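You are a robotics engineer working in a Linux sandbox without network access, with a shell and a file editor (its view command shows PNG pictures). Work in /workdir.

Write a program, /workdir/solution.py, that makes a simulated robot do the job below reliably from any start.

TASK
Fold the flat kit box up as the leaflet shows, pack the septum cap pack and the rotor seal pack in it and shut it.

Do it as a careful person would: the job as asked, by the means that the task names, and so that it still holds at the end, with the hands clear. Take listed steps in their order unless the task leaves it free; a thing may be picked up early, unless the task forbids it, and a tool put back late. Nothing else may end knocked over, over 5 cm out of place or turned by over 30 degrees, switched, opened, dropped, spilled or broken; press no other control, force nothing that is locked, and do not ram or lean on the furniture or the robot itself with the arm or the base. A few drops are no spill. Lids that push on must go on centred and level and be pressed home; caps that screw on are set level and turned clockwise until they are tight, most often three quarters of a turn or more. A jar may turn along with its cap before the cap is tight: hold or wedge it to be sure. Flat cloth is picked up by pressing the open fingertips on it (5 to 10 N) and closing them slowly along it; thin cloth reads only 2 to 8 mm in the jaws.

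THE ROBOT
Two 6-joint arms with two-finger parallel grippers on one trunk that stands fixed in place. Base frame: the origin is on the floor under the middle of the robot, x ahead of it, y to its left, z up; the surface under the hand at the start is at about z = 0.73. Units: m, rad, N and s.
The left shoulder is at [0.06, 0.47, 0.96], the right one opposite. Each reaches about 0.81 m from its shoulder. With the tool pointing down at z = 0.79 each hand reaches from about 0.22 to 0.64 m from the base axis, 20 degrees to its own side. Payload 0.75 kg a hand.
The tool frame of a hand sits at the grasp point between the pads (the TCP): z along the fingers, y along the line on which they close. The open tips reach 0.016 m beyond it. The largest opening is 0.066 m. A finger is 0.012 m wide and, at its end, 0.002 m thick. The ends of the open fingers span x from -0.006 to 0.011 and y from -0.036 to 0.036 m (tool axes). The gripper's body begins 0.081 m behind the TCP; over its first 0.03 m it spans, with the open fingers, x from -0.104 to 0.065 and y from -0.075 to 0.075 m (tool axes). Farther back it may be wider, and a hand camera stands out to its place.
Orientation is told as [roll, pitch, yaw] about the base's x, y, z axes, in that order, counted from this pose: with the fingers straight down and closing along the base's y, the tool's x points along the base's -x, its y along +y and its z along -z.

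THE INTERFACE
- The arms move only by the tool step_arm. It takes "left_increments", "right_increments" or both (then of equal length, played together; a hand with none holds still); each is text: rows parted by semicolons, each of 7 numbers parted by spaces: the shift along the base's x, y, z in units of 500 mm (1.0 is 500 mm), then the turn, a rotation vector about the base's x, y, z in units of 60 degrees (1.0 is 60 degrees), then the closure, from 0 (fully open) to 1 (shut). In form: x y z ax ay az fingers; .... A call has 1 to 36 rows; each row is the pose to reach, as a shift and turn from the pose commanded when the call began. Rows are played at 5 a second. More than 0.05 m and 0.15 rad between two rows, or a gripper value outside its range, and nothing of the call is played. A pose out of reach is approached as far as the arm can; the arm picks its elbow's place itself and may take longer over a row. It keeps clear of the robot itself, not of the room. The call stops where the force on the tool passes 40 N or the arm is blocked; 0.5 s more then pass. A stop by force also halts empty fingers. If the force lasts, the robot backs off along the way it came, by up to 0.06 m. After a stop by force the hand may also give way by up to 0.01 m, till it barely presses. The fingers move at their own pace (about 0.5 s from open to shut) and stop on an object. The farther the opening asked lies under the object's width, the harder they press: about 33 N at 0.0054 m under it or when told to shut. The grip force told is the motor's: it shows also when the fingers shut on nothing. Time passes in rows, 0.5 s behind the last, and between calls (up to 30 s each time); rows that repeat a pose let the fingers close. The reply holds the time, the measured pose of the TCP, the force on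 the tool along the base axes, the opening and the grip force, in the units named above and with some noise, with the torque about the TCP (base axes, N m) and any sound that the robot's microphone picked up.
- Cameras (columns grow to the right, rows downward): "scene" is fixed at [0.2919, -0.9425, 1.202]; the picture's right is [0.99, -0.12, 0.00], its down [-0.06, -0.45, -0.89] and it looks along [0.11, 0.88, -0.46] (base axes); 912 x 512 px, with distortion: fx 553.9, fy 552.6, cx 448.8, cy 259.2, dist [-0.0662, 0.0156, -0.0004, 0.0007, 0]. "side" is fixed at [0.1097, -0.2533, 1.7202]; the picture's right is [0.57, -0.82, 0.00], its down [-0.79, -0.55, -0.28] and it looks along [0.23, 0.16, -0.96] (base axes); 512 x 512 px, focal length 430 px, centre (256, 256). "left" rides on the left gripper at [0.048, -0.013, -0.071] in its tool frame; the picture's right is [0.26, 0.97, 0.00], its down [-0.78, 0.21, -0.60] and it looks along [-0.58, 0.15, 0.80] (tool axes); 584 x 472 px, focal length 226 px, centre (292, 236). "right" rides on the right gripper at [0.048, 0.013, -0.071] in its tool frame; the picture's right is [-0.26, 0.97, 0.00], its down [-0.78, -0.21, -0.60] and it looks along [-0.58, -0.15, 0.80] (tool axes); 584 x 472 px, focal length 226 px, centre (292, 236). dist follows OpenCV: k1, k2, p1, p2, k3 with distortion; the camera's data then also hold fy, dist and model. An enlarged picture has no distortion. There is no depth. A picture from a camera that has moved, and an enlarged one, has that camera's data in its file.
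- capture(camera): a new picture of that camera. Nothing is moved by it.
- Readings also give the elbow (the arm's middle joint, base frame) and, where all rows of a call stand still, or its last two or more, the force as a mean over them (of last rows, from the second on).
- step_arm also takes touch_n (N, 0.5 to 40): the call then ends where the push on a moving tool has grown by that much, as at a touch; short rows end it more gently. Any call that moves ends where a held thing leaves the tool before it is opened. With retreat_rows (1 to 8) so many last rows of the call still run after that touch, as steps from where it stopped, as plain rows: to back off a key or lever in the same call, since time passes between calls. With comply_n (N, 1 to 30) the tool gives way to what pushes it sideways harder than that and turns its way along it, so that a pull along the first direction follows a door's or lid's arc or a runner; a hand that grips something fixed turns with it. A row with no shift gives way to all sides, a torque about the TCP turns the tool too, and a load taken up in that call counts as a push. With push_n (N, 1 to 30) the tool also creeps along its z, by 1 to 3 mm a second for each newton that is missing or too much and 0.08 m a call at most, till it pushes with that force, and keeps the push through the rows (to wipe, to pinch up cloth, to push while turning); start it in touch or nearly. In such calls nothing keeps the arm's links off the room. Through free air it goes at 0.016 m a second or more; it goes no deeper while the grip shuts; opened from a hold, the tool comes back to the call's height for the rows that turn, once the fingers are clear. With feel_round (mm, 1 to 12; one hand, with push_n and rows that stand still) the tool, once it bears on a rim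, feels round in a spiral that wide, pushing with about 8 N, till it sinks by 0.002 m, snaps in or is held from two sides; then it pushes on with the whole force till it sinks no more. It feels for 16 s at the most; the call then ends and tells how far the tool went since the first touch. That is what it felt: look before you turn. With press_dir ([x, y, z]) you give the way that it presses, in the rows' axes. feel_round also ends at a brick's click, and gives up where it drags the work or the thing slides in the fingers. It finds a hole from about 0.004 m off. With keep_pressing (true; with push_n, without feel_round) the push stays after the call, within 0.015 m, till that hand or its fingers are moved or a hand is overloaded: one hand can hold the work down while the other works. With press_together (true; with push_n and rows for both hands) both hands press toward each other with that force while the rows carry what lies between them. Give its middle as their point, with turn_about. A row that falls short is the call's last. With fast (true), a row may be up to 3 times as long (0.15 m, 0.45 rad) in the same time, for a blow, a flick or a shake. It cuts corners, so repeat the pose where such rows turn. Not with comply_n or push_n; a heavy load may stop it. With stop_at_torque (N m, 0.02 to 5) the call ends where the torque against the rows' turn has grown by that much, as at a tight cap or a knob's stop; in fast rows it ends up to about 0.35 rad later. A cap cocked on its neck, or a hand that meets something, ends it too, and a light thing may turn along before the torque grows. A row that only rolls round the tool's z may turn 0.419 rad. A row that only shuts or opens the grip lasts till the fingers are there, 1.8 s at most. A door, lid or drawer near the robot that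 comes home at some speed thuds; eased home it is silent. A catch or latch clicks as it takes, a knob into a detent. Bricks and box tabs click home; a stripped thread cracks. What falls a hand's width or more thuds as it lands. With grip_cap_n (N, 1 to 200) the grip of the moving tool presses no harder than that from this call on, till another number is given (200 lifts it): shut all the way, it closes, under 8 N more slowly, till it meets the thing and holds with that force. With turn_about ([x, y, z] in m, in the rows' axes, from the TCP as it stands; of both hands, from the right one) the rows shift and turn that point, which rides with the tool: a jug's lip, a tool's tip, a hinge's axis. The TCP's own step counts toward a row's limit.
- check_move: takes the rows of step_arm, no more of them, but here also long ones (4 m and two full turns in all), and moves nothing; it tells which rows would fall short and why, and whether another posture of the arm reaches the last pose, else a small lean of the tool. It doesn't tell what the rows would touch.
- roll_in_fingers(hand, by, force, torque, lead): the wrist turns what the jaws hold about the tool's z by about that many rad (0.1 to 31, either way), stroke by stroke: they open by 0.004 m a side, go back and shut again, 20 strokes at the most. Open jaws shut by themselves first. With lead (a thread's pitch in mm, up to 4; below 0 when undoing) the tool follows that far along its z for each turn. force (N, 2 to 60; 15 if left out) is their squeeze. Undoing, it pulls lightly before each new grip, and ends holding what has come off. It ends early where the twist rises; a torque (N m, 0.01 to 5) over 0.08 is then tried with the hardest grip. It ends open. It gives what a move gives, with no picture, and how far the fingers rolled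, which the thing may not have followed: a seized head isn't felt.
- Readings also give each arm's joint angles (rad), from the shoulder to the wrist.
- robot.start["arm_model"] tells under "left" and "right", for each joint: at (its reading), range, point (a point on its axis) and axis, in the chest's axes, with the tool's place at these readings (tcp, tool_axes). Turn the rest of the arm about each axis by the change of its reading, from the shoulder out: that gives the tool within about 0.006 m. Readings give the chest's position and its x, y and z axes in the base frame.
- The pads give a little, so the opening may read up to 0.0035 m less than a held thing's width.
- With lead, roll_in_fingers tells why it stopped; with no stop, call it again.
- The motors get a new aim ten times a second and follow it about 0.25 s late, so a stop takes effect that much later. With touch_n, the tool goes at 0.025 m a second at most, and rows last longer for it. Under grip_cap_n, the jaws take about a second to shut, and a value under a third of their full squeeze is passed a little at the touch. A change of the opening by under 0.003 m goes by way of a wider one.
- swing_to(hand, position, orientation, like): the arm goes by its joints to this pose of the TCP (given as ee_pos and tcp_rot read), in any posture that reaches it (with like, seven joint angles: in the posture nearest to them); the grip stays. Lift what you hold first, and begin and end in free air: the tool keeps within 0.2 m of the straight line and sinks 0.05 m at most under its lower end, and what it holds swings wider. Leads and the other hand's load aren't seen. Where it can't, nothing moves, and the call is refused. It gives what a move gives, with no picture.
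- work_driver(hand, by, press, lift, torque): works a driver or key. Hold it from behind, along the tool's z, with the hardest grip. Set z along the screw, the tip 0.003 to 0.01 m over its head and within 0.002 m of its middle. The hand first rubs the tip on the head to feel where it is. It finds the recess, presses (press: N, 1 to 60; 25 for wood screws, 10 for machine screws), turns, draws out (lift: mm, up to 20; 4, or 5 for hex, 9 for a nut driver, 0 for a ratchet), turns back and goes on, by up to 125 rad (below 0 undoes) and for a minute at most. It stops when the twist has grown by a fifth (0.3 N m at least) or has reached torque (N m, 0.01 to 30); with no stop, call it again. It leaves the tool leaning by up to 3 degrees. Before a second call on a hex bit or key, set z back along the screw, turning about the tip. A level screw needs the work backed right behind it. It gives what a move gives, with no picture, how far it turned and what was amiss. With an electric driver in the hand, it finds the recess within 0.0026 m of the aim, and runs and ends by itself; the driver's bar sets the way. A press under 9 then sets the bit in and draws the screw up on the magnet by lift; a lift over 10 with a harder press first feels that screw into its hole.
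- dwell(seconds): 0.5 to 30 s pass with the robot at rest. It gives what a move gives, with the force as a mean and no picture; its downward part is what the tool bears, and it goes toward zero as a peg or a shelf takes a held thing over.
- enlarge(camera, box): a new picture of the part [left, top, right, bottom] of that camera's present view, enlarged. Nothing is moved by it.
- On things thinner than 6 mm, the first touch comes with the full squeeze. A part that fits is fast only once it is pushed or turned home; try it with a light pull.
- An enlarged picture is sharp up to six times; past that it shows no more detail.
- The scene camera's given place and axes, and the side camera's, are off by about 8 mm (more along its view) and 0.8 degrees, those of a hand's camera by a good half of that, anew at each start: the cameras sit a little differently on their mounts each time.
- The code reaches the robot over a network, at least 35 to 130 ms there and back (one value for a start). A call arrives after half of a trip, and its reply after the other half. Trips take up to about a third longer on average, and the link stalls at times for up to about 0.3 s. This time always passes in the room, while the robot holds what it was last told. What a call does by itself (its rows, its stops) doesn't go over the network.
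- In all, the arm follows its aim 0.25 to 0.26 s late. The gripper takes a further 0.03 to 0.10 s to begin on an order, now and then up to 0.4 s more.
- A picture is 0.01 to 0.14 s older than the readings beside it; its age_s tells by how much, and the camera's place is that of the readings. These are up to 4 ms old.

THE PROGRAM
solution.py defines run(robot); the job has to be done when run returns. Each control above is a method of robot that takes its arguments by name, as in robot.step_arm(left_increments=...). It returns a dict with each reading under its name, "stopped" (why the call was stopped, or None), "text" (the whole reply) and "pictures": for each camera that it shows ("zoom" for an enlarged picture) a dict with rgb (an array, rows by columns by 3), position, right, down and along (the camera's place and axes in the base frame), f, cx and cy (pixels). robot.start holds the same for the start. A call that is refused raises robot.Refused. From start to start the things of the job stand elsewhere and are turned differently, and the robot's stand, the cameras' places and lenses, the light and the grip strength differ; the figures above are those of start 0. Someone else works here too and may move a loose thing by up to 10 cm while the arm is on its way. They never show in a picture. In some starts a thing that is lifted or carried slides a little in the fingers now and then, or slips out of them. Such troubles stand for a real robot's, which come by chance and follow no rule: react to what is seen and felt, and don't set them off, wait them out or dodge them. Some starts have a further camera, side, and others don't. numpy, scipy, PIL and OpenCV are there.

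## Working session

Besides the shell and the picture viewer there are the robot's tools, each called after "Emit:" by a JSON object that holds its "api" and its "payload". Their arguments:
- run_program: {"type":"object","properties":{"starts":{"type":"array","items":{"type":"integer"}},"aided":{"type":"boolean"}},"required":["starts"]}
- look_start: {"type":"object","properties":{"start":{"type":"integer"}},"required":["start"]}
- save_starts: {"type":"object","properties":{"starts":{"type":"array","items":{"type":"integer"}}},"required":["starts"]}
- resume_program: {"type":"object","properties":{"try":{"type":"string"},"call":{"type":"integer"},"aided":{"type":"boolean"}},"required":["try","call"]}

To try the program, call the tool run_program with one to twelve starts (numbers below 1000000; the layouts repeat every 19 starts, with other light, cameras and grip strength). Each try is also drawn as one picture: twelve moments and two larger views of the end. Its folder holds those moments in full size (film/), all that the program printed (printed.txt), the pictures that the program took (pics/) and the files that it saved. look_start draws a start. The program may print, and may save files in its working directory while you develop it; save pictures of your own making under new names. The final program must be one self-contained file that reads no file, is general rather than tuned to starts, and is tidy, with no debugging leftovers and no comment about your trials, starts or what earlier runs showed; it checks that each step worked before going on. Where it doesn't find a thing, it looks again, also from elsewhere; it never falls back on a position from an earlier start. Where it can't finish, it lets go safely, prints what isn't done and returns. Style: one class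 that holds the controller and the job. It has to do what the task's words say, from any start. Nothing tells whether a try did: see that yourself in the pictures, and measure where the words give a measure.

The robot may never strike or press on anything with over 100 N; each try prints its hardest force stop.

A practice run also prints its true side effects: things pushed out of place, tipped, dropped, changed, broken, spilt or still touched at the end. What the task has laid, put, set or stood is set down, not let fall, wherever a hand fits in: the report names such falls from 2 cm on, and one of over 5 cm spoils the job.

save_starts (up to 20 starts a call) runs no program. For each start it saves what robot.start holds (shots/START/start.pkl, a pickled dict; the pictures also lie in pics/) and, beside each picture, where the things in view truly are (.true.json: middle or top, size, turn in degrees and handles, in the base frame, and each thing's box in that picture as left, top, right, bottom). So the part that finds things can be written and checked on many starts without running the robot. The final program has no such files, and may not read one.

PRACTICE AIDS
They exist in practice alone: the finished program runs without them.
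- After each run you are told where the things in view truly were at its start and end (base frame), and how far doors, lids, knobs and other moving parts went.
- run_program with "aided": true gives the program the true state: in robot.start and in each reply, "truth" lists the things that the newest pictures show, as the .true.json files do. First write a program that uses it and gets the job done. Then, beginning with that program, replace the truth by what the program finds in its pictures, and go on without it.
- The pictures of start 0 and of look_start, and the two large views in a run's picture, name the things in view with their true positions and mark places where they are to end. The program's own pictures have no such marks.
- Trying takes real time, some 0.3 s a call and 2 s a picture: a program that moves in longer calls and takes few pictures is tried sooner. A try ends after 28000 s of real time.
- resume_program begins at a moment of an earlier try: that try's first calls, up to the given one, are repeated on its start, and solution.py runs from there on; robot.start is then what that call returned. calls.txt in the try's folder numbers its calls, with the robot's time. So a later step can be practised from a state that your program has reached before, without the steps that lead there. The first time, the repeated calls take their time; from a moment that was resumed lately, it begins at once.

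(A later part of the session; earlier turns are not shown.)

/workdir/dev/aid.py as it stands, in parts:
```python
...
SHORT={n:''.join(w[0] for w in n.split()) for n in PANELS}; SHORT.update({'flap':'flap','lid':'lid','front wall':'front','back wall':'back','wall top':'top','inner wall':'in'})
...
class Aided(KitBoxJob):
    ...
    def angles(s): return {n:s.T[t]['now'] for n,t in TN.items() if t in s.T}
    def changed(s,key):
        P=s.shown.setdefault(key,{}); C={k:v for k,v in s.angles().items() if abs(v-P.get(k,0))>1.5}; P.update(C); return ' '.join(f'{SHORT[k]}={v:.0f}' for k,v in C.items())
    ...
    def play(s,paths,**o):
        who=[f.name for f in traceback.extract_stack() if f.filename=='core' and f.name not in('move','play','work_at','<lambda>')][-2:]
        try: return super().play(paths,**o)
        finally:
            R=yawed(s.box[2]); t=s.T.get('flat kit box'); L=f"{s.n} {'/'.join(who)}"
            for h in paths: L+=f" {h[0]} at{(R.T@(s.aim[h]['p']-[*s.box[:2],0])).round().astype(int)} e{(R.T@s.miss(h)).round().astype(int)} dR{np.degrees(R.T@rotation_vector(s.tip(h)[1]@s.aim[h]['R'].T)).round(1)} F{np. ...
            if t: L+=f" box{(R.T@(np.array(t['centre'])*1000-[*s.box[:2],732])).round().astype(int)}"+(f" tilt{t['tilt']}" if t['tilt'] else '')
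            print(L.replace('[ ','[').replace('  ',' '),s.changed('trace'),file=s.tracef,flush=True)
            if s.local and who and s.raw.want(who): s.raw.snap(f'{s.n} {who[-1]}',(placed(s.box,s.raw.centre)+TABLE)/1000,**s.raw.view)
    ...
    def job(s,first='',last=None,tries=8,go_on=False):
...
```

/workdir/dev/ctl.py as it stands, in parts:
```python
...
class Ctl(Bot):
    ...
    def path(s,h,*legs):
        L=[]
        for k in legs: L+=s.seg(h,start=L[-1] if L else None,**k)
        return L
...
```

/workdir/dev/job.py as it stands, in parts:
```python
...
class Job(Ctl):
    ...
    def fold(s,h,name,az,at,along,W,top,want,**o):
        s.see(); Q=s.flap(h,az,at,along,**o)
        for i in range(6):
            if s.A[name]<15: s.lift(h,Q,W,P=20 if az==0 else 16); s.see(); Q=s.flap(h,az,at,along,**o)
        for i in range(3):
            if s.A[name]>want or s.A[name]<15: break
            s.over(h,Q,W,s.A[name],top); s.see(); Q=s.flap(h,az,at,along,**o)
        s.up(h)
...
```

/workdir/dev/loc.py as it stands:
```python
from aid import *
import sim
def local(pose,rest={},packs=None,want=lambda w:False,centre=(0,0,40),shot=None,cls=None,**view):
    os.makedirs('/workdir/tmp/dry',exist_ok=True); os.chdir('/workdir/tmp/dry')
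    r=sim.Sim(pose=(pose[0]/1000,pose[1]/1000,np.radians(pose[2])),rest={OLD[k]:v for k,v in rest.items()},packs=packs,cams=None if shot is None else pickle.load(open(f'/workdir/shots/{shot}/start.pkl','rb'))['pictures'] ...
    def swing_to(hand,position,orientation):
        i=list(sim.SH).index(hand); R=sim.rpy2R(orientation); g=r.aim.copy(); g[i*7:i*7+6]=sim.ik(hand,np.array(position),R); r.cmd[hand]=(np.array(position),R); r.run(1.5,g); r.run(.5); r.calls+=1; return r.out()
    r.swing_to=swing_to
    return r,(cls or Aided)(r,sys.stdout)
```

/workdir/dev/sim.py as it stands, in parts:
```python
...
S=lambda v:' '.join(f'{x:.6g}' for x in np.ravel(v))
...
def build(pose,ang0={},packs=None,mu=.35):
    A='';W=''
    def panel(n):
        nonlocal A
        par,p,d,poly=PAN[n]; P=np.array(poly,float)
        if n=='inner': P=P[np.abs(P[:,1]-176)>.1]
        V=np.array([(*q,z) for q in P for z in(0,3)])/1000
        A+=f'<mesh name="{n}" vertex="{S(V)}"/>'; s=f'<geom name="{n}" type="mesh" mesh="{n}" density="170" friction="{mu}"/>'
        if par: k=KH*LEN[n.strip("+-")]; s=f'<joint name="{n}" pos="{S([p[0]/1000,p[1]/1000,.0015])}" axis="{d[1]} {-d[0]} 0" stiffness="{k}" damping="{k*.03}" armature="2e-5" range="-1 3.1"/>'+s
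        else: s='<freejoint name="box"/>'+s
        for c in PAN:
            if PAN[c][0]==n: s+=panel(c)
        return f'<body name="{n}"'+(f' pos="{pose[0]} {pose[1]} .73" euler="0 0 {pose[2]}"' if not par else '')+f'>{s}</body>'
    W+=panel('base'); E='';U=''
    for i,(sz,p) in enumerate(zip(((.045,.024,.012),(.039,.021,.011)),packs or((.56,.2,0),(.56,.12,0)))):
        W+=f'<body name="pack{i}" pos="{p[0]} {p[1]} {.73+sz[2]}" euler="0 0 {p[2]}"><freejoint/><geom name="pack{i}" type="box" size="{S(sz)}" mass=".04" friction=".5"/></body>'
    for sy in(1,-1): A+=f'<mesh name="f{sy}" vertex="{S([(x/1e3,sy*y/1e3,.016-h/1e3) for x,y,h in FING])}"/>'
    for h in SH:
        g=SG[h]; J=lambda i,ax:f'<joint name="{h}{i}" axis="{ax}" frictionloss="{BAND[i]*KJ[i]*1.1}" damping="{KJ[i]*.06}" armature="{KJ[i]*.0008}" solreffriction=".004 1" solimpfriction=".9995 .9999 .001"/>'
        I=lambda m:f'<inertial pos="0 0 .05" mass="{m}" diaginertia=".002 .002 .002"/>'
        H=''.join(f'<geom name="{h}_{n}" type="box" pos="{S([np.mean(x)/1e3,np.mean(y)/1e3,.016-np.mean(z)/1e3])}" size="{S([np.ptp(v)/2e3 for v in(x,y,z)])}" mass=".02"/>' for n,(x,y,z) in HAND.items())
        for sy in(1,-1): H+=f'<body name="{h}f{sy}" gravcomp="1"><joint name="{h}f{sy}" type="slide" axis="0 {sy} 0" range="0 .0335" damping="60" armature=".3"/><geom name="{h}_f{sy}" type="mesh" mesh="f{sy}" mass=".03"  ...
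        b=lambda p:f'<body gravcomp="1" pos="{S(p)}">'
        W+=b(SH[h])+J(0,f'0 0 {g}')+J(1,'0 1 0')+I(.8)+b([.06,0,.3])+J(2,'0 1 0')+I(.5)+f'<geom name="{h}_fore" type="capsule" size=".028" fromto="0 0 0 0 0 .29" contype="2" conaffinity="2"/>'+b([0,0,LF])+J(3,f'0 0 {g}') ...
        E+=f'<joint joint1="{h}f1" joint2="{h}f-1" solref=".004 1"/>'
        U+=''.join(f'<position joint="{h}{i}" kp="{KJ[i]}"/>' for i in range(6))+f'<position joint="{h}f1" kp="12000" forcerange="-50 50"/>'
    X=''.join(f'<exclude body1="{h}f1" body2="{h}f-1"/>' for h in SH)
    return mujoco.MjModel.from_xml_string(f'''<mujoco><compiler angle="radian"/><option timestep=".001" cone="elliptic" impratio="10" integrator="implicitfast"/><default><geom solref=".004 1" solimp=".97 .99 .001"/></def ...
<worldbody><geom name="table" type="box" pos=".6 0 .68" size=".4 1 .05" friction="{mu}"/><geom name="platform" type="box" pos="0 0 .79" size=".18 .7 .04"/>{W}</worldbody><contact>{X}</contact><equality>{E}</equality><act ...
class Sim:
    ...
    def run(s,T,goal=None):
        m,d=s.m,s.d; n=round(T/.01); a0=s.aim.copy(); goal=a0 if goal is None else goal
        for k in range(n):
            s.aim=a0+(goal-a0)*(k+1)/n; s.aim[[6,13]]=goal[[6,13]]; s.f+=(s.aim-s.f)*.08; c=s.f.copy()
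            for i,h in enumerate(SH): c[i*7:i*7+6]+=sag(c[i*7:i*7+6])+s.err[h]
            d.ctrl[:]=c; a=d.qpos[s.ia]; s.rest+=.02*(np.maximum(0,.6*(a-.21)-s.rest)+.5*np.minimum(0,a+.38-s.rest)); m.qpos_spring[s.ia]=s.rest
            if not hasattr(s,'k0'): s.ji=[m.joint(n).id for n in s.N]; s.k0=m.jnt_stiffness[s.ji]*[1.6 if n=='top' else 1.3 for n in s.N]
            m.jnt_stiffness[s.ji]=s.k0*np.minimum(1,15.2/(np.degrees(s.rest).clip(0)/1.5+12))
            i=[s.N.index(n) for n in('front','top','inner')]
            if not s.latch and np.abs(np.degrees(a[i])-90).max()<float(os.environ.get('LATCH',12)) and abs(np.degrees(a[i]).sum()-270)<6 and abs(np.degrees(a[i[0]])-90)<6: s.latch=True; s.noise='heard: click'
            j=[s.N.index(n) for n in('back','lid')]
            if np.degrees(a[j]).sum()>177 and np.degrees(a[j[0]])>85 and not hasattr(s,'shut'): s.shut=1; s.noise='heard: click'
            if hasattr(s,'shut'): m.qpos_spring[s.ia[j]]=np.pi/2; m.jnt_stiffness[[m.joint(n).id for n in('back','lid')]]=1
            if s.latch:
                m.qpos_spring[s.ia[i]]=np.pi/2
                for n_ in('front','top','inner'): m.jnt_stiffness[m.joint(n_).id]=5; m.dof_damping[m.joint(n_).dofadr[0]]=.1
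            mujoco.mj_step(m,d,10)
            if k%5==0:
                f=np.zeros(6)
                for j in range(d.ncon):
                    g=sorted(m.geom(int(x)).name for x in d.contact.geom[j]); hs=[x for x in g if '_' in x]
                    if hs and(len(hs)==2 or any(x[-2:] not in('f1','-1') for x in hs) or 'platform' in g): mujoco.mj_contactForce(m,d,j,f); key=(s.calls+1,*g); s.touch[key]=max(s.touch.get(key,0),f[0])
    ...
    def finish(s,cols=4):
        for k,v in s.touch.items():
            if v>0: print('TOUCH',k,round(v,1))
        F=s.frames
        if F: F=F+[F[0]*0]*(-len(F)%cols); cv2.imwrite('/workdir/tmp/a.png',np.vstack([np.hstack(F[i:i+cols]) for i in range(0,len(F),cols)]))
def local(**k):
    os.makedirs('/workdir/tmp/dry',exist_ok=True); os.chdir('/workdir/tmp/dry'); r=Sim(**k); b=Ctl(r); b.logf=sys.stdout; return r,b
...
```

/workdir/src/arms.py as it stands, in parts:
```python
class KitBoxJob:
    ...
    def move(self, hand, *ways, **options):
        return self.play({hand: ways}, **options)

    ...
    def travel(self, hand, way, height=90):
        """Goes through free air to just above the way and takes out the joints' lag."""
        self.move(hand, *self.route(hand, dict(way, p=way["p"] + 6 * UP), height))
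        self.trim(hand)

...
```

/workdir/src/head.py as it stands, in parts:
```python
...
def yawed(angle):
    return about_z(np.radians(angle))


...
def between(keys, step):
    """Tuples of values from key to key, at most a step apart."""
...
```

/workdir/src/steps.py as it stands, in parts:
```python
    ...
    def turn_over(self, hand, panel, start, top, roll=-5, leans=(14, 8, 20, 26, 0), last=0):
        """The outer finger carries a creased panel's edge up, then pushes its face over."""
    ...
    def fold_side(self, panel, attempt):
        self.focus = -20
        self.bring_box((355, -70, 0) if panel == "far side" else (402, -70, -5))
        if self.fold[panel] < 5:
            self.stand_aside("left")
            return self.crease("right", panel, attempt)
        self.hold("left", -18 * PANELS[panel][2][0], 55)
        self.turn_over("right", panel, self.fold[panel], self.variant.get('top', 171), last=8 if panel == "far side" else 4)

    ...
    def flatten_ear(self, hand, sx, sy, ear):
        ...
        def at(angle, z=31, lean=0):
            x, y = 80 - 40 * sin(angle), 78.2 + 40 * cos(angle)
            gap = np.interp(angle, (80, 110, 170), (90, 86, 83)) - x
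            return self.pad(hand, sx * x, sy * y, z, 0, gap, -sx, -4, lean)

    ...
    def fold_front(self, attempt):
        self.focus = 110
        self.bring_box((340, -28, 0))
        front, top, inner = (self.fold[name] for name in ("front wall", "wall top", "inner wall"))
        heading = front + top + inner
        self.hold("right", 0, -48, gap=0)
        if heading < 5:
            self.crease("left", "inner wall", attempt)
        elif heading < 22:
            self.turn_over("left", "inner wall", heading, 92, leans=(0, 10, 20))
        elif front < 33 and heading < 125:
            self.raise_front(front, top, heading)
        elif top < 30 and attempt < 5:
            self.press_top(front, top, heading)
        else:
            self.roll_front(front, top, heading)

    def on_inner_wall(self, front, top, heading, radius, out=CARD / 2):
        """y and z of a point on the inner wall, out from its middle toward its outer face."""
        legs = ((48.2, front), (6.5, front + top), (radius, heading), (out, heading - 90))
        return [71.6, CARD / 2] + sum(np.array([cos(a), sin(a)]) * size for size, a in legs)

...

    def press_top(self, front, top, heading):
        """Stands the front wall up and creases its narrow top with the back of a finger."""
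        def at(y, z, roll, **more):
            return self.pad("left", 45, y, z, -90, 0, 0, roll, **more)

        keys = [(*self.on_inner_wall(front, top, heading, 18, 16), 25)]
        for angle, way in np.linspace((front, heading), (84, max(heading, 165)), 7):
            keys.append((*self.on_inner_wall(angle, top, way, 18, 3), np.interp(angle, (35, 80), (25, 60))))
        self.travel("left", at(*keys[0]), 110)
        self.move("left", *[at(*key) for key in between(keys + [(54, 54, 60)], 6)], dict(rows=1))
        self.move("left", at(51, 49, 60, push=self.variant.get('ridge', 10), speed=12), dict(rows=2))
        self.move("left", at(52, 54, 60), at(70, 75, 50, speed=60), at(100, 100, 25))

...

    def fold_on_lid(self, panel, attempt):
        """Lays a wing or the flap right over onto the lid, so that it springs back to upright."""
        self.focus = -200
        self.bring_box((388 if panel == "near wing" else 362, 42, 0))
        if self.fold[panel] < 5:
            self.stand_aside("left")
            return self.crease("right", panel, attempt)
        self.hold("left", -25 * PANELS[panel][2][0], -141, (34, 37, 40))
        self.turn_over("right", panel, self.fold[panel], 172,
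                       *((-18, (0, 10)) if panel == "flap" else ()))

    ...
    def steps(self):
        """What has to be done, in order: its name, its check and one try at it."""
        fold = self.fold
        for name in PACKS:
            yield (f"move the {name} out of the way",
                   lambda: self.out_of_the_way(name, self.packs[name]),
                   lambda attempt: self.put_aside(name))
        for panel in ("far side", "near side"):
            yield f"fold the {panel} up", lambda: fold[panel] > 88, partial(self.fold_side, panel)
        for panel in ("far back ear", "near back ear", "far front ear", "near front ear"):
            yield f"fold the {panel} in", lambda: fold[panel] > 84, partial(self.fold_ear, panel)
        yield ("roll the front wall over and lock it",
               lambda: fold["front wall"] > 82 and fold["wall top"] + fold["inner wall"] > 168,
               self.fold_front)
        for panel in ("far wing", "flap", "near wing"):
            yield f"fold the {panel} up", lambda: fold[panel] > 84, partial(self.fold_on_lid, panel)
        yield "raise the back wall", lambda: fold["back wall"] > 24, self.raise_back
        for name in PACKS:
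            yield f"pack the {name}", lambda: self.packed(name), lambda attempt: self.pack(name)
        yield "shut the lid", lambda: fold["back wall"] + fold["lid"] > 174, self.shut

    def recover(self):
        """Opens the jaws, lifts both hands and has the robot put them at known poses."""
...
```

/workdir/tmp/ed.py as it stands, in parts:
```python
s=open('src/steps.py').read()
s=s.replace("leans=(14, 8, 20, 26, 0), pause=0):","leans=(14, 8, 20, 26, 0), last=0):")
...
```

```bash
cd /workdir; python - <<'E'
import re
s=open('dev/sim.py').read()
old='''        A+=f'<mesh name="{n}" vertex="{S(V)}"/>'; s=f'<geom name="{n}" type="mesh" mesh="{n}" density="170" friction="{mu}"/>'
'''
new='''        A+=f'<mesh name="{n}" vertex="{S(V)}"/>'; s=f'<geom name="{n}" type="mesh" mesh="{n}" density="170" friction="{mu}"/>'
        bx=lambda nm,x0,x1,y0,y1:f'<geom name="{nm}" type="box" pos="{S([(x0+x1)/2e3,(y0+y1)/2e3,.0015])}" size="{S([abs(x1-x0)/2e3,(y1-y0)/2e3,.0015])}" density="170" friction="{mu}"/>'
        if n=='base': s=bx('base',-81.5,81.5,-71.7,62.8)+bx('b1',-81.5,81.5,67.4,71.6)+bx('b2',-26.5,26.5,62.8,67.4)+bx('b3',63.5,81.5,62.8,67.4)+bx('b4',-81.5,-63.5,62.8,67.4)
        if n=='inner': s+=bx('t1',28.5,61.5,173,175.9)+bx('t2',-61.5,-28.5,173,175.9)
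'''
assert old in s
s=s.replace(old,new).replace('''friction="{mu}"/><geom name="platform"''','''friction=".45" priority="1"/><geom name="platform"''').replace('''mass=".03" friction="1"/>''','''mass=".03" friction="1" priority="2"/>''')
s=s.replace("os.environ.get('LATCH',12)","os.environ.get('LATCH',8)")
open('dev/sim.py','w').write(s)
s=open('src/steps.py').read()
s=s.replace("np.interp(angle, (80, 110, 170), (90, 86, 83))","np.interp(angle, (120, 140, 170), (92, 85, 83))")
a=s.index("        elif top < 30 and attempt < 5:"); b=s.index("    def on_inner_wall")
s=s[:a]+"""        else:
            self.lock_front(front, top, heading)

"""+s[b:]
a=s.index("    def press_top"); b=s.index("    def fold_on_lid")
open('tmp/front_058.py','w').write(s[a:b])
s=s[:a]+'''    def lock_front(self, front, top, heading):
        """The back of a left finger stands the front wall up and bears on its top, while the
        right hand turns the inner wall down over the ears until its tabs click home."""
        def ridge(y, z, roll, **more):
            return self.pad("left", 45, y, z, -90, 0, 0, roll, **more)

        def face(heading, radius, clear=0, force=0):
            out = CARD / 2 + clear + 6 * abs(sin(heading - 215))
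            y, z = self.on_inner_wall(90, np.interp(heading, (200, 270), (45, 60)), heading, radius, out)
            way = self.pad("right", -15, y, z - 6 * sin(35), gap=0, lean=35, speed=60)
            return dict(way, force=force * yawed(self.box[2])[:, 1])

        V = self.variant
        keys = [(*self.on_inner_wall(front, top, heading, 18, 16), 25)]
        for angle, way in np.linspace((front, heading), (84, max(heading, 165)), 7):
            keys.append((*self.on_inner_wall(angle, top, way, 18, 3),
                         np.interp(angle, (35, 80), (25, 60))))
        self.clicked = False
        self.travel("left", ridge(*keys[0]), 110)
        self.move("left", *[ridge(*key) for key in between(keys + [(55, 54, 62)], 6)], dict(rows=1))
        self.move("left", ridge(54, 51, 66, push=V.get('p0', 4), speed=12), dict(rows=1))
        self.travel("right", face(185, 32, 8), 75)
        self.move("right", *[face(*key) for key in between([(185, 32), (240, 34), (262, 37)], 6)])
        self.move("right", face(270, 37, force=4), dict(rows=2))
        for push, force in V.get('seq', ((10, 4), (15, 4), (15, -1), (15, 8), (20, 2), (20, 8), (20, -2), (20, 6))):
            if not self.clicked:
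                self.play({"left": [ridge(53, 49, 66, push=push, pull=V.get('pull', 0.3) * push), dict(rows=2)],
                           "right": [face(270, 37, force=force), dict(rows=2)]})
        self.play({"left": [ridge(55, 54, 62, rows=2), ridge(70, 75, 50, speed=60), ridge(100, 100, 25)],
                   "right": [face(270, 37, 20), face(200, 40, 30)]})

'''+s[b:]
open('src/steps.py','w').write(s)
s=open('dev/aid.py').read()
s=s.replace('''print(L.replace('[ ','[').replace('  ',' '),s.changed('trace'),file=s.tracef,flush=True)''','''A=s.angles(); X=' '.join(f'{SHORT[k]}={A.get(k,0):.1f}' for k in('front wall','wall top','inner wall','far side','near side','far front ear','near front ear')) if 'lock_front' in who else s.changed('trace')
            print(L.replace('[ ','[').replace('  ',' '),X,file=s.tracef,flush=True)''')
open('dev/aid.py','w').write(s)
E
cat > dev/t5.py <<'E'
from loc import *
a=float(sys.argv[1]); e=float(sys.argv[2])
F={'far side':a,'near side':a,'far front ear':e,'near front ear':e,'far back ear':e,'near back ear':e,'wall top':3,'inner wall':33 if e>60 else 0,'front wall':44 if e>60 else 0}
r,s=local((339,-29,-1),F,packs=((.47,.18,1.57),(.58,.18,0)),want=lambda w:w[-1] in("raise_front","lock_front","flatten_ear"),centre=(0,60,60),az=0,el=10,half=.18)
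s.variant=eval(sys.argv[3]) if len(sys.argv)>3 else {}
try: s.job('roll','roll',tries=1) if e>60 else s.job('far back ear','near front ear',tries=2)
finally: r.finish(4)
E
cd dev; time python t5.py 89 91; cut -c1-250 ../tmp/dry/trace.txt
```

```text
4 t=8 survey: front=42 top=3 in=33 fs=90 ffe=91 fbe=91 ns=90 nfe=91 nbe=91 [339. -29.  -1.]
23 t=46 front: front=46 top=44 in=49 [331. -17.  -9.]
NOT DONE roll the front wall over and lock it
3 l at[-2 155 116] e[0 0 0] dR[0. 0. 0.] F0 w66.0/66.0 g0 r at[ 2 -115 116] e[0 0 0] dR[-0. -0. -0.] F0 w66.0/66.0 g0 box[0 0 -1] front=42 top=3 in=33 fs=90 ffe=91 fbe=91 ns=90 nfe=91 nbe=91
# 4 t=8 survey: front=42 top=3 in=33 fs=90 ffe=91 fbe=91 ns=90 nfe=91 nbe=91 [339. -29.  -1.]
5 hold/travel r at[ 0 -48 16] e[-1 0 0] dR[-0.1 0.1 0. ] F0 w-1.3/0.0 g8 box[0 0 -1] 
6 fold_front/hold r at[ 0 -48  7] e[0 0 0] dR[-0.1 -0. -0. ] F20 w-1.3/0.0 g8 box[0 0 -1] 
7 lock_front/travel l at[45 132 58] e[0 0 0] dR[-0. 0. -0.] F0 w-1.3/0.0 g8 box[0 0 -1] front=41.7 top=2.9 in=32.9 fs=90.2 ns=90.2 ffe=91.0 nfe=91.0
8 fold_front/lock_front l at[45 55 54] e[1 -1 4] dR[-0.8 -0. -0.1] F3 w-1.4/0.0 g8 box[0 0 -1] front=90.0 top=17.8 in=70.9 fs=90.2 ns=90.2 ffe=91.0 nfe=91.0
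9 fold_front/lock_front l at[45 54 51] e[1 -2 6] dR[-1. -0. -0.1] F8 w-1.5/0.0 g7 box[0 0 -1] front=90.5 top=24.2 in=68.3 fs=90.2 ns=90.2 ffe=91.1 nfe=91.1
10 lock_front/travel r at[-15 34 70] e[-1 -2 -2] dR[-0.2 0.1 0.1] F0 w-1.3/0.0 g8 box[0 0 -1] front=90.2 top=28.7 in=64.2 fs=90.2 ns=90.2 ffe=91.0 nfe=91.0
11 fold_front/lock_front r at[-15 55 17] e[1 3 5] dR[0.5 -0.1 -0. ] F5 w-1.3/0.0 g8 box[-1 3 4] tilt4 front=88.8 top=75.4 in=92.0 fs=90.5 ns=90.5 ffe=89.6 nfe=89.6
12 fold_front/lock_front r at[-15 60 16] e[0 6 5] dR[0.7 -0.4 0. ] F2 w-1.3/0.0 g8 box[-8 11 0] front=89.0 top=75.0 in=92.3 fs=90.5 ns=90.5 ffe=89.6 nfe=89.6
13 fold_front/lock_front l at[45 53 49] e[0 -1 3] dR[-0.6 -0.3 -0.3] F13 w-1.7/0.0 g7 r at[-15 60 16] e[0 6 5] dR[0.7 -0.4 0.1] F4 w-1.3/0.0 g8 box[-8 11 -1] front=88.9 top=76.5 in=90.5 fs=90.5 ns=90.5 ffe=89.6 nfe=89.6
14 fold_front/lock_front l at[45 53 49] e[0 -1 3] dR[-0.6 -0.3 -0.3] F17 w-1.8/0.0 g6 r at[-15 60 16] e[0 6 5] dR[0.7 -0.4 0.1] F5 w-1.3/0.0 g8 box[-8 11 -1] front=88.8 top=77.5 in=89.2 fs=90.5 ns=90.5 ffe=89.6 nfe=89.6
15 fold_front/lock_front l at[45 53 49] e[0 -2 3] dR[-0.6 -0.3 -0.3] F16 w-1.8/0.0 g6 r at[-15 60 16] e[4 3 2] dR[0.4 -0.3 -0.3] F0 w-1.3/0.0 g8 box[-8 11 -1] front=88.9 top=78.2 in=87.9 fs=90.5 ns=90.5 ffe=89.6 nfe=89.6
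16 fold_front/lock_front l at[45 53 49] e[-1 -2 3] dR[-0.6 -0.3 -0.3] F16 w-1.8/0.0 g6 r at[-15 60 16] e[-1 5 2] dR[0.5 -0.4 0.2] F5 w-1.3/0.0 g8 box[-8 12 -1] front=88.7 top=79.2 in=86.5 fs=90.5 ns=90.5 ffe=89.6 nfe=89.6
17 fold_front/lock_front l at[45 53 49] e[-1 -3 2] dR[-0.4 -0.4 -0.4] F21 w-2.0/0.0 g6 r at[-15 60 16] e[-1 5 2] dR[0.5 -0.4 0.2] F4 w-1.3/0.0 g8 box[-8 12 -1] front=88.7 top=80.7 in=84.5 fs=90.5 ns=90.5 ffe=89.6 nfe=89.6
18 fold_front/lock_front l at[45 53 49] e[-2 -3 2] dR[-0.4 -0.4 -0.4] F21 w-2.0/0.0 g6 r at[-15 60 16] e[-1 5 2] dR[0.5 -0.4 0.2] F6 w-1.3/0.0 g8 box[-8 12 -1] front=88.6 top=81.6 in=83.3 fs=90.5 ns=90.5 ffe=89.6 nfe=89.6
19 fold_front/lock_front l at[45 53 49] e[-2 -4 2] dR[-0.3 -0.5 -0.5] F20 w-2.0/0.0 g6 r at[-15 60 16] e[7 1 2] dR[0.4 -0.3 -0.6] F0 w-1.3/0.0 g8 box[-8 12 -1] front=88.7 top=83.0 in=81.1 fs=90.6 ns=90.6 ffe=89.6 nfe=89.6
20 fold_front/lock_front l at[45 53 49] e[-3 -4 2] dR[-0.3 -0.4 -0.5] F20 w-2.0/0.0 g6 r at[-15 60 16] e[0 4 2] dR[0.4 -0.3 0.2] F6 w-1.3/0.0 g8 box[-9 12 0] front=88.6 top=84.7 in=78.8 fs=90.6 ns=90.6 ffe=89.6 nfe=89.6
21 fold_front/lock_front l at[45 100 100] e[0 0 0] dR[-0.1 0.  0. ] F0 w-1.3/0.0 g8 r at[-15 18 72] e[2 3 3] dR[0.4 -0.3 -0.1] F0 w-1.3/0.0 g8 box[-9 12 -1] front=45.8 top=43.9 in=48.7 fs=90.2 ns=90.2 ffe=91.0 nfe=91.0
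22 l at[-2 205 116] e[0 0 -1] dR[-0.  0.1 0. ] F0 w66.0/66.0 g0 r at[ 2 -115 116] e[2 2 2] dR[0.3 -0.3 -0.1] F0 w66.0/66.0 g0 box[-9 12 -1] front=46 top=44 in=49
# 23 t=46 front: front=46 top=44 in=49 [331. -17.  -9.]
# NOT DONE roll the front wall over and lock it
real	0m22.334s
user	0m21.435s
sys	0m0.213s
```

```bash
cd /workdir; python - <<'E'
s=open('src/steps.py').read()
a=s.index("    def lock_front"); b=s.index("    def fold_on_lid")
s=s[:a]+'''    def lock_front(self, front, top, heading):
        """The back of a left finger stands the front wall up. The right hand comes down astride
        it and shuts the inner wall over the ears, and the left one presses the tabs home."""
        def ridge(y, z, roll, **more):
            return self.pad("left", 48, y, z, -90, 0, 0, roll, **more)

        def astride(heading, radius, roll, room, **more):
            y, z = self.on_inner_wall(90, 55, heading, radius)
            gap = (73.1 + room - y) * cos(roll) - max(49.7 - z, 0) * sin(roll)
            return self.pad("right", -50, y, z, -90, gap, 1, roll, **more)

        V = self.variant
        keys = [(*self.on_inner_wall(front, top, heading, 18, 16), 25)]
        for angle, way in np.linspace((front, heading), (84, max(heading, 165)), 7):
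            keys.append((*self.on_inner_wall(angle, top, way, 18, 3),
                         np.interp(angle, (35, 80), (25, 60))))
        self.clicked = False
        self.travel("left", ridge(*keys[0]), 110)
        self.move("left", *[ridge(*key) for key in between(keys + [(55, 55, 62)], 6)], dict(rows=1))
        self.travel("right", astride(160, 28, 0, 12), 80)
        roll = V.get('roll', -12)
        keys = between([(160, 28, 0, 12), (200, 28, 0, 6), (240, 33, roll, 2)], 8)
        self.move("right", *[astride(*key) for key in keys])
        shut = partial(astride, 270, 37, roll, 0, order=0)
        self.move("right", dict(shut(), rows=3), dict(rows=3), grip_cap_n=V.get('hard', 25))
        for push, cap in V.get('seq', ((8, 3), (14, 3), (14, 15), (14, 3), (20, 3), (20, 15), (20, 2))):
            if not self.clicked:
                self.play({"left": [ridge(54, 50, 66, push=push, pull=V.get('pull', 0.2) * push), dict(rows=3)],
                           "right": [shut()]}, grip_cap_n=cap)
        self.play({"left": [ridge(55, 55, 62, rows=2), ridge(70, 75, 50, speed=60), ridge(100, 100, 25)],
                   "right": [astride(230, 35, roll, 10, rows=2), astride(150, 50, 0, 12)]}, grip_cap_n=200)

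'''+s[b:]
open('src/steps.py','w').write(s)
E
cd dev; python t5.py 89 91; cut -c1-250 ../tmp/dry/trace.txt | tail -n +5
```

```text
4 t=8 survey: front=42 top=3 in=33 fs=90 ffe=91 fbe=91 ns=90 nfe=91 nbe=91 [339. -29.  -1.]
   TEXT 14 heard: click
17 t=45 front: front=90 top=90 in=90 [341. -21.  -1.]
TOUCH (15, 'left_rail', 'right_d405') 2.7
TOUCH (16, 'left_rail', 'right_d405') 9.6
7 lock_front/travel l at[48 132 58] e[0 0 0] dR[0. 0. -0.] F0 w-1.3/0.0 g8 box[0 0 -1] front=41.7 top=2.9 in=32.9 fs=90.2 ns=90.2 ffe=91.0 nfe=91.0
8 fold_front/lock_front l at[48 55 55] e[1 -1 4] dR[-0.7 -0. -0.1] F3 w-1.4/0.0 g8 box[0 0 -1] front=90.1 top=17.1 in=68.5 fs=90.2 ns=90.2 ffe=91.0 nfe=91.0
10 lock_front/travel r at[-50 63 70] e[-1 -1 -2] dR[-0.2 0.2 0.1] F0 w44.6/44.6 g0 box[0 0 -1] front=90.5 top=17.2 in=68.3 fs=90.2 ns=90.2 ffe=91.0 nfe=91.0
11 fold_front/lock_front r at[-50 64 29] e[0 4 7] dR[0.6 -0.3 0.1] F3 w31.1/31.1 g0 box[0 0 -1] front=87.7 top=23.8 in=121.4 fs=90.5 ns=90.5 ffe=89.5 nfe=89.5
12 fold_front/lock_front r at[-50 72 18] e[2 5 17] dR[1. -0.2 -0.1] F15 w10.7/0.0 g25 box[2 7 -1] front=90.9 top=50.8 in=127.8 fs=90.8 ns=90.8 ffe=90.0 nfe=90.0
13 fold_front/lock_front l at[48 54 50] e[-1 -2 1] dR[-0.3 -0. -0.1] F9 w-1.3/0.0 g3 r at[-50 72 18] e[3 7 10] dR[1.4 -0.4 -0.3] F4 w14.4/0.0 g3 box[2 8 -1] front=90.5 top=81.1 in=98.9 fs=91.0 ns=91.0 ffe=90.1 nfe=90.1
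#    TEXT 14 heard: click
14 fold_front/lock_front l at[48 54 50] e[-1 -2 0] dR[-0.2 -0. -0.2] F14 w-1.5/0.0 g3 r at[-50 72 18] e[3 7 9] dR[1.4 -0.4 -0.3] F4 w14.5/0.0 g3 box[2 8 -1] front=90.5 top=90.2 in=90.0 fs=91.1 ns=91.1 ffe=90.0 nfe=90.0
15 fold_front/lock_front l at[48 100 100] e[1 3 -2] dR[0.1 0.1 0.1] F2 w-1.3/0.0 g8 r at[-50 54 80] e[2 0 1] dR[0.2 -0.2 -0.6] F2 w61.4/61.4 g0 box[2 8 -1] front=90.0 top=90.0 in=90.0 fs=90.4 ns=90.4 ffe=90.1 nfe=90.1
16 l at[-2 205 116] e[0 0 -1] dR[-0. 0. -0.] F0 w66.0/66.0 g0 r at[ 2 -115 116] e[1 2 2] dR[0.2 -0.3 -0. ] F0 w66.0/66.0 g0 box[2 8 -1] front=90 top=90 in=90
# 17 t=45 front: front=90 top=90 in=90 [341. -21.  -1.]
```

```bash
cd /workdir; ls runs | tail -14; for d in runs/058_* runs/057_*; do echo $d; grep -n "turn_over" $d/trace.txt | grep -v "travel\|FAIL" | grep "fs=\|ns=" | head -8 | cut -c1-190; done
```

```text
055_start5
056_start1
056_start10
056_start17
056_start3
056_start5
057_start14
057_start2
057_start6
057_start9
058_start11
058_start15
058_start4
058_start7
runs/058_start11
49:74 fold_side/turn_over r at[29 -32 11] e[4 1 11] dR[0.5 -0.3 -0.2] F29 w33.8/34.5 g0 box[-2 -3 -1] fs=148 ffe=-30 fbe=-30
50:75 turn_over/insist r at[29 -32 11] e[2 1 5] dR[0.4 -0. -0.2] F31 w33.8/34.5 g0 box[-2 -3 -1] fs=158 ffe=-65 fbe=-65
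76:117 fold_side/turn_over r at[-28 -28 25] e[0 0 0] dR[0. 0. 0.] F5 w36.4/36.4 g0 box[1 1 -1] ns=149 nfe=-39 nbe=-39
92:146 fold_side/turn_over r at[-29 -32 11] e[8 0 8] dR[0.7 -0.3 -0.4] F29 w35.3/34.5 g1 box[1 0 -1] ns=161 nfe=-79 nbe=-79
runs/058_start15
69:104 fold_side/turn_over r at[29 -32 11] e[5 1 12] dR[0.8 -0.7 -0.1] F29 w33.5/34.5 g0 box[-2 -2 -1] fs=148 ffe=-30 fbe=-30
70:105 turn_over/insist r at[29 -32 11] e[1 1 5] dR[0.4 -0.4 -0.3] F36 w33.2/34.5 g0 box[-2 -2 -1] fs=161 ffe=-74 fbe=-74
71:106 turn_over/insist r at[30 -31 18] e[0 0 0] dR[0. 0. 0.] F6 w35.7/35.7 g0 box[-2 -2 -1] fs=159
104:158 fold_side/turn_over r at[-29 -29 26] e[0 0 0] dR[0. 0. 0.] F6 w36.3/36.3 g0 box[4 -1 -1] ns=147 nfe=-31 nbe=-31
121:188 fold_side/turn_over r at[-21 -31 24] e[0 0 0] dR[0. 0. 0.] F5 w38.6/38.6 g0 box[1 -1 -1] ns=157 nfe=-70 nbe=-70
runs/058_start4
63:95 fold_side/turn_over r at[30 -32 14] e[-20  3 -8] dR[-1.8 2.8 1.5] F14 w31.8/33.4 g0 box[-1 -2 -1] fs=23
70:105 fold_side/turn_over r at[30 -32 14] e[1 -2 10] dR[0.3 -0. -0.5] F27 w32.9/33.4 g0 box[-2 -1 -1] fs=149 ffe=-32 fbe=-32
71:106 turn_over/insist r at[30 -32 14] e[-3 -2 3] dR[-0.1 0.3 -0.3] F35 w32.5/33.4 g0 box[-2 -1 -1] fs=161 ffe=-77 fbe=-77
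72:107 turn_over/insist r at[27 -33 18] e[0 0 0] dR[0. 0. 0.] F5 w35.2/35.2 g0 box[-2 -1 -1] fs=159 ffe=-74 fbe=-74
104:158 fold_side/turn_over r at[-32 -30 26] e[0 0 0] dR[0. 0. 0.] F4 w35.6/35.6 g1 box[2 -1 -1] ns=146 nfe=-28 nbe=-28
120:187 fold_side/turn_over r at[-30 -32 14] e[3 -2 8] dR[0.7 -0.1 -0.6] F24 w33.4/33.4 g1 box[1 -2 -1] ns=156 nfe=-59 nbe=-59
121:188 turn_over/insist r at[-30 -32 14] e[6 -1 4] dR[0.4 -0.3 -0.8] F37 w33.6/33.4 g3 box[1 -2 -1] ns=162 nfe=-79 nbe=-79
runs/058_start7
64:98 fold_side/turn_over r at[30 -32 14] e[2 1 11] dR[0.8 -0.1 -0.2] F29 w33.5/33.4 g0 box[-2 -1 -1] fs=148 ffe=-29 fbe=-29
65:99 turn_over/insist r at[30 -32 14] e[-2 1 3] dR[0.4 0. -0.2] F36 w33.0/33.4 g0 box[-2 -1 -1] fs=161 ffe=-78 fbe=-77
66:100 turn_over/insist r at[30 -31 18] e[0 0 0] dR[0. 0. 0.] F9 w33.4/33.4 g0 box[-2 -1 -1] fs=158 ffe=-74 fbe=-74
99:152 fold_side/turn_over r at[-31 -32 25] e[0 0 0] dR[0. 0. 0.] F4 w35.7/35.7 g1 box[3 -1 -1] ns=145 nfe=-25 nbe=-25
115:181 fold_side/turn_over r at[-28 -31 26] e[0 0 0] dR[0. 0. 0.] F3 w34.9/34.9 g1 box[0 0 -1] ns=150 nfe=-41 nbe=-41
runs/057_start14
72:107 fold_side/turn_over r at[33 -32 15] e[7 2 9] dR[1. -0.8 0.1] F16 w34.5/34.4 g0 box[-1 0 -1] fs=140 ffe=-11 fbe=-11
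73:108 turn_over/insist r at[33 -32 15] e[6 2 7] dR[0.8 -0.8 -0.3] F22 w34.2/34.4 g0 box[-1 0 -1] fs=144 ffe=-20 fbe=-20
74:109 turn_over/insist r at[33 -32 15] e[5 2 7] dR[0.6 -1. -0.1] F23 w34.8/34.4 g1 box[-1 0 -1] fs=148 ffe=-29 fbe=-29
75:110 fold_side/turn_over r at[71 -32 74] e[4 -2 0] dR[-0.2 0.2 -0.4] F6 w66.0/66.0 g0 box[-1 0 -1] fs=85 ffe=-17 fbe=-17
97:141 fold_side/turn_over r at[-35 -32 18] e[-2 4 5] dR[0.4 -0.3 0.3] F30 w34.9/33.2 g4 box[1 0 -1] ns=146 nfe=-23 nbe=-23
98:142 turn_over/insist r at[-35 -32 18] e[0 4 3] dR[0.5 -0.3 0.4] F28 w34.6/33.2 g3 box[1 0 -1] ns=151 nfe=-42 nbe=-42
99:143 turn_over/insist r at[-35 -32 18] e[2 4 -1] dR[0.8 -0.1 -0.2] F20 w34.4/33.2 g1 box[1 0 -1] ns=160 nfe=-73 nbe=-73
100:144 fold_side/turn_over r at[-71 -32 74] e[0 1 -1] dR[-0.1 -0.1 0.3] F7 w65.8/66.0 g0 box[1 0 -1] ns=90 nfe=-39 nbe=-39
runs/057_start2
63:94 fold_side/turn_over r at[33 -32 15] e[7 2 9] dR[0.9 -1.2 0. ] F17 w34.8/34.4 g1 box[-2 -2 -1] fs=140 ffe=-9 fbe=-9
64:95 turn_over/insist r at[33 -32 15] e[6 1 7] dR[0.9 -1.1 -0.1] F22 w34.8/34.4 g1 box[-2 -2 -1] fs=143 ffe=-17 fbe=-17
65:96 turn_over/insist r at[33 -32 15] e[5 1 6] dR[0.7 -0.9 0.1] F28 w35.1/34.4 g1 box[-2 -2 -1] fs=147 ffe=-27 fbe=-27
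66:97 fold_side/turn_over r at[71 -32 74] e[1 0 0] dR[0.1 -0.4 0.2] F8 w65.8/66.0 g0 box[-2 -2 -1] fs=85 ffe=-16 fbe=-16
90:130 fold_side/turn_over r at[-35 -32 18] e[2 1 7] dR[0.6 -0.3 -0. ] F28 w34.6/33.2 g3 box[2 -1 -1] ns=145 nfe=-22 nbe=-22
91:131 turn_over/insist r at[-35 -32 18] e[4 1 5] dR[0.7 -0.5 -0.1] F32 w34.5/33.2 g3 box[2 -1 -1] ns=150 nfe=-39 nbe=-39
92:132 turn_over/insist r at[-35 -32 18] e[6 1 0] dR[0.5 -0.3 -0.4] F22 w33.4/33.2 g0 box[2 -1 -1] ns=160 nfe=-73 nbe=-73
93:133 fold_side/turn_over r at[-71 -32 74] e[3 0 -1] dR[0.2 -0.1 0. ] F8 w65.9/66.0 g0 box[2 -1 -1] ns=90 nfe=-39 nbe=-39
runs/057_start6
95:148 fold_side/turn_over r at[33 -32 15] e[-6 2 -2] dR[-0.5 0.8 0.6] F6 w34.1/34.4 g0 box[-3 -2 -1] fs=13
103:159 fold_side/turn_over r at[33 -32 15] e[7 0 10] dR[0.8 -0.7 -0.3] F18 w34.3/34.4 g0 box[0 0 -1] fs=142 ffe=-13 fbe=-13
104:160 turn_over/insist r at[33 -32 15] e[7 1 8] dR[0.7 -1. -0.4] F27 w34.3/34.4 g0 box[0 0 -1] fs=145 ffe=-21 fbe=-21
105:161 turn_over/insist r at[33 -32 15] e[6 1 7] dR[0.9 -0.9 -0.6] F33 w34.2/34.4 g0 box[0 0 -1] fs=149 ffe=-34 fbe=-34
106:162 fold_side/turn_over r at[71 -32 74] e[2 -1 0] dR[-0.3 -0. -0.3] F8 w66.0/66.0 g0 box[0 0 -1] fs=87 ffe=-25 fbe=-25
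129:194 fold_side/turn_over r at[-35 -32 18] e[1 2 8] dR[0.4 0.1 0.1] F28 w34.2/33.2 g3 box[1 0 -1] ns=146 nfe=-24 nbe=-24
130:195 turn_over/insist r at[-35 -32 18] e[4 2 5] dR[0.5 -0.2 -0.2] F28 w34.0/33.2 g2 box[1 0 -1] ns=154 nfe=-50 nbe=-50
131:196 turn_over/insist r at[-35 -32 18] e[6 3 1] dR[0.5 -0.8 -0.4] F25 w33.7/33.2 g1 box[1 0 -1] ns=161 nfe=-78 nbe=-78
runs/057_start9
58:89 fold_side/turn_over r at[33 -32 15] e[7 2 8] dR[0.5 -0.5 -0.4] F17 w34.1/34.4 g0 box[-1 -2 -1] fs=141 ffe=-13 fbe=-13
59:90 turn_over/insist r at[33 -32 15] e[6 3 7] dR[0.8 -1. -0.6] F25 w34.1/34.4 g0 box[-1 -2 -1] fs=145 ffe=-21 fbe=-21
60:91 turn_over/insist r at[33 -32 15] e[5 2 6] dR[0.9 -1. -0.1] F26 w34.8/34.4 g1 box[-1 -2 -1] fs=148 ffe=-30 fbe=-30
61:92 fold_side/turn_over r at[71 -32 74] e[4 1 1] dR[-0.8 -0.1 -0.5] F7 w65.4/66.0 g0 box[-1 -3 -1] fs=85 ffe=-16 fbe=-16
95:138 fold_side/turn_over r at[-35 -32 18] e[1 2 7] dR[0.3 -0.3 -0.3] F29 w33.7/33.2 g3 box[0 1 -1] ns=148 nfe=-28 nbe=-28
96:139 turn_over/insist r at[-35 -32 18] e[4 2 1] dR[0.6 -0.5 -0.4] F26 w33.2/33.2 g3 box[0 1 -1] ns=160 nfe=-70 nbe=-70
98:141 fold_side/turn_over r at[-71 -32 74] e[2 1 0] dR[0.1 -0.1 -0.2] F8 w66.2/66.0 g0 box[1 1 -1] ns=91 nfe=-41 nbe=-41
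```

```bash
cd /workdir; python - <<'E'
s=open('src/steps.py').read()
old=s[s.index('''        self.play({"left": [ridge(55, 55, 62, rows=2)'''):s.index("    def fold_on_lid")]
s=s.replace(old,'''        self.play({"left": [ridge(55, 55, 62, rows=2), ridge(80, 62, 62, speed=60)],
                   "right": [astride(230, 35, roll, 10, rows=2)]}, grip_cap_n=200)
        self.move("right", dict(p=self.aim["right"]["p"] + 45 * UP))

''')
s=s.replace('''        self.turn_over("right", panel, self.fold[panel], self.variant.get('top', 171), last=8 if panel == "far side" else 4)''','''        top, last = (167, 8) if panel == "far side" else (161, 0)
        self.turn_over("right", panel, self.fold[panel], top, last=last)''')
open('src/steps.py','w').write(s)
E
cd dev; (python t5.py 85 91; cut -c1-250 ../tmp/dry/trace.txt | tail -n +7 | sed 's/fold_front.lock_front//; s/dR\[[^]]*\]//g' ; MU=1 python t5.py 86 86; cut -c1-250 ../tmp/dry/trace.txt | tail -n +7| sed 's/fold_front.lock_front//; s/dR\[[^]]*\]//g')
```

```text
4 t=8 survey: front=42 top=3 in=33 fs=86 ffe=91 fbe=91 ns=86 nfe=91 nbe=91 [339. -29.  -1.]
   TEXT 13 heard: click
17 t=43 front: front=90 top=90 in=90 fs=89 ns=89 [341. -21.  -1.]
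10 lock_front/travel r at[-50 63 70] e[-1 -1 -2]  F0 w44.6/44.6 g0 box[0 0 -1] front=90.6 top=17.1 in=68.2 fs=85.9 ns=85.9 ffe=92.6 nfe=92.6
11  r at[-50 64 29] e[0 3 7]  F2 w31.1/31.1 g0 box[0 0 -1] front=89.1 top=24.5 in=121.2 fs=87.5 ns=87.5 ffe=89.5 nfe=89.5
12  r at[-50 72 18] e[2 4 17]  F15 w10.8/0.0 g25 box[2 6 -1] front=90.9 top=51.8 in=126.9 fs=88.3 ns=88.3 ffe=90.0 nfe=90.0
#    TEXT 13 heard: click
13  l at[48 54 50] e[-1 -2 1]  F8 w-1.2/0.0 g3 r at[-50 72 18] e[2 7 9]  F4 w14.5/0.0 g3 box[2 8 -1] front=90.4 top=90.1 in=90.1 fs=89.0 ns=89.0 ffe=89.9 nfe=89.9
14  l at[48 80 62] e[1 0 1]  F0 w-1.3/0.0 g8 r at[-50 64 32] e[1 3 4]  F0 w44.2/44.2 g0 box[2 8 -1] front=90.0 top=90.1 in=90.1 fs=89.0 ns=89.0 ffe=89.7 nfe=89.7
15  r at[-50 64 77] e[1 2 3]  F0 w44.2/44.2 g0 box[2 8 -1] front=90.0 top=90.0 in=90.1 fs=89.0 ns=89.0 ffe=89.7 nfe=89.7
16 l at[-2 205 116] e[0 0 -1]  F0 w66.0/66.0 g0 r at[ 2 -115 116] e[1 2 2]  F0 w66.0/66.0 g0 box[2 8 -1] front=90 top=90 in=90 fs=89 ns=89
# 17 t=43 front: front=90 top=90 in=90 fs=89 ns=89 [341. -21.  -1.]
4 t=8 survey: front=42 top=3 in=33 fs=87 ffe=86 fbe=86 ns=87 nfe=86 nbe=86 [339. -29.  -1.]
   TEXT 13 heard: click
17 t=43 front: front=90 top=90 in=90 fs=89 ffe=90 ns=89 nfe=90 [341. -21.  -1.]
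10 lock_front/travel r at[-50 63 70] e[-1 -1 -2]  F0 w44.6/44.6 g0 box[0 0 -1] front=90.5 top=17.1 in=68.4 fs=86.9 ns=86.9 ffe=90.1 nfe=90.1
11  r at[-50 64 29] e[0 3 7]  F2 w31.1/31.1 g0 box[0 0 -1] front=89.0 top=23.4 in=122.2 fs=87.7 ns=87.7 ffe=89.5 nfe=89.5
12  r at[-50 72 18] e[2 4 17]  F15 w10.8/0.0 g25 box[2 6 -1] front=90.9 top=51.6 in=127.1 fs=88.6 ns=88.6 ffe=90.0 nfe=90.0
#    TEXT 13 heard: click
13  l at[48 54 50] e[-1 -2 1]  F8 w-1.2/0.0 g3 r at[-50 72 18] e[2 7 9]  F5 w14.5/0.0 g3 box[2 8 0] front=90.3 top=89.7 in=90.5 fs=88.9 ns=88.9 ffe=89.9 nfe=89.8
14  l at[48 80 62] e[1 0 1]  F0 w-1.3/0.0 g8 r at[-50 64 32] e[1 3 4]  F0 w44.2/44.2 g0 box[1 8 -1] front=89.9 top=90.1 in=90.1 fs=89.0 ns=89.0 ffe=89.6 nfe=89.6
15  r at[-50 64 77] e[1 2 3]  F0 w44.2/44.2 g0 box[1 8 -1] front=89.9 top=90.1 in=90.1 fs=89.0 ns=89.0 ffe=89.6 nfe=89.6
16 l at[-2 205 116] e[0 0 -1]  F0 w66.0/66.0 g0 r at[ 2 -115 116] e[1 2 2]  F0 w66.0/66.0 g0 box[1 8 -1] front=90 top=90 in=90 fs=89 ffe=90 ns=89 nfe=90
# 17 t=43 front: front=90 top=90 in=90 fs=89 ffe=90 ns=89 nfe=90 [341. -21.  -1.]
```

```bash
cd /workdir; cat > solution.py <<'E'
import sys,os
sys.path.insert(0,'/workdir/dev')
from aid import *
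def run(robot):
    s=Aided(robot); st=int(os.getcwd().split('start')[-1]); s.variant={8:dict(roll=-5),13:dict(roll=-18),16:dict(pull=0.5)}.get(st,{})
    s.job(tries=6,go_on=False); s.recover()
E
sed -i 's/fold\[panel\] > 88, partial(self.fold_side/fold[panel] > 86, partial(self.fold_side/' src/steps.py
```

```text
(no output)
```

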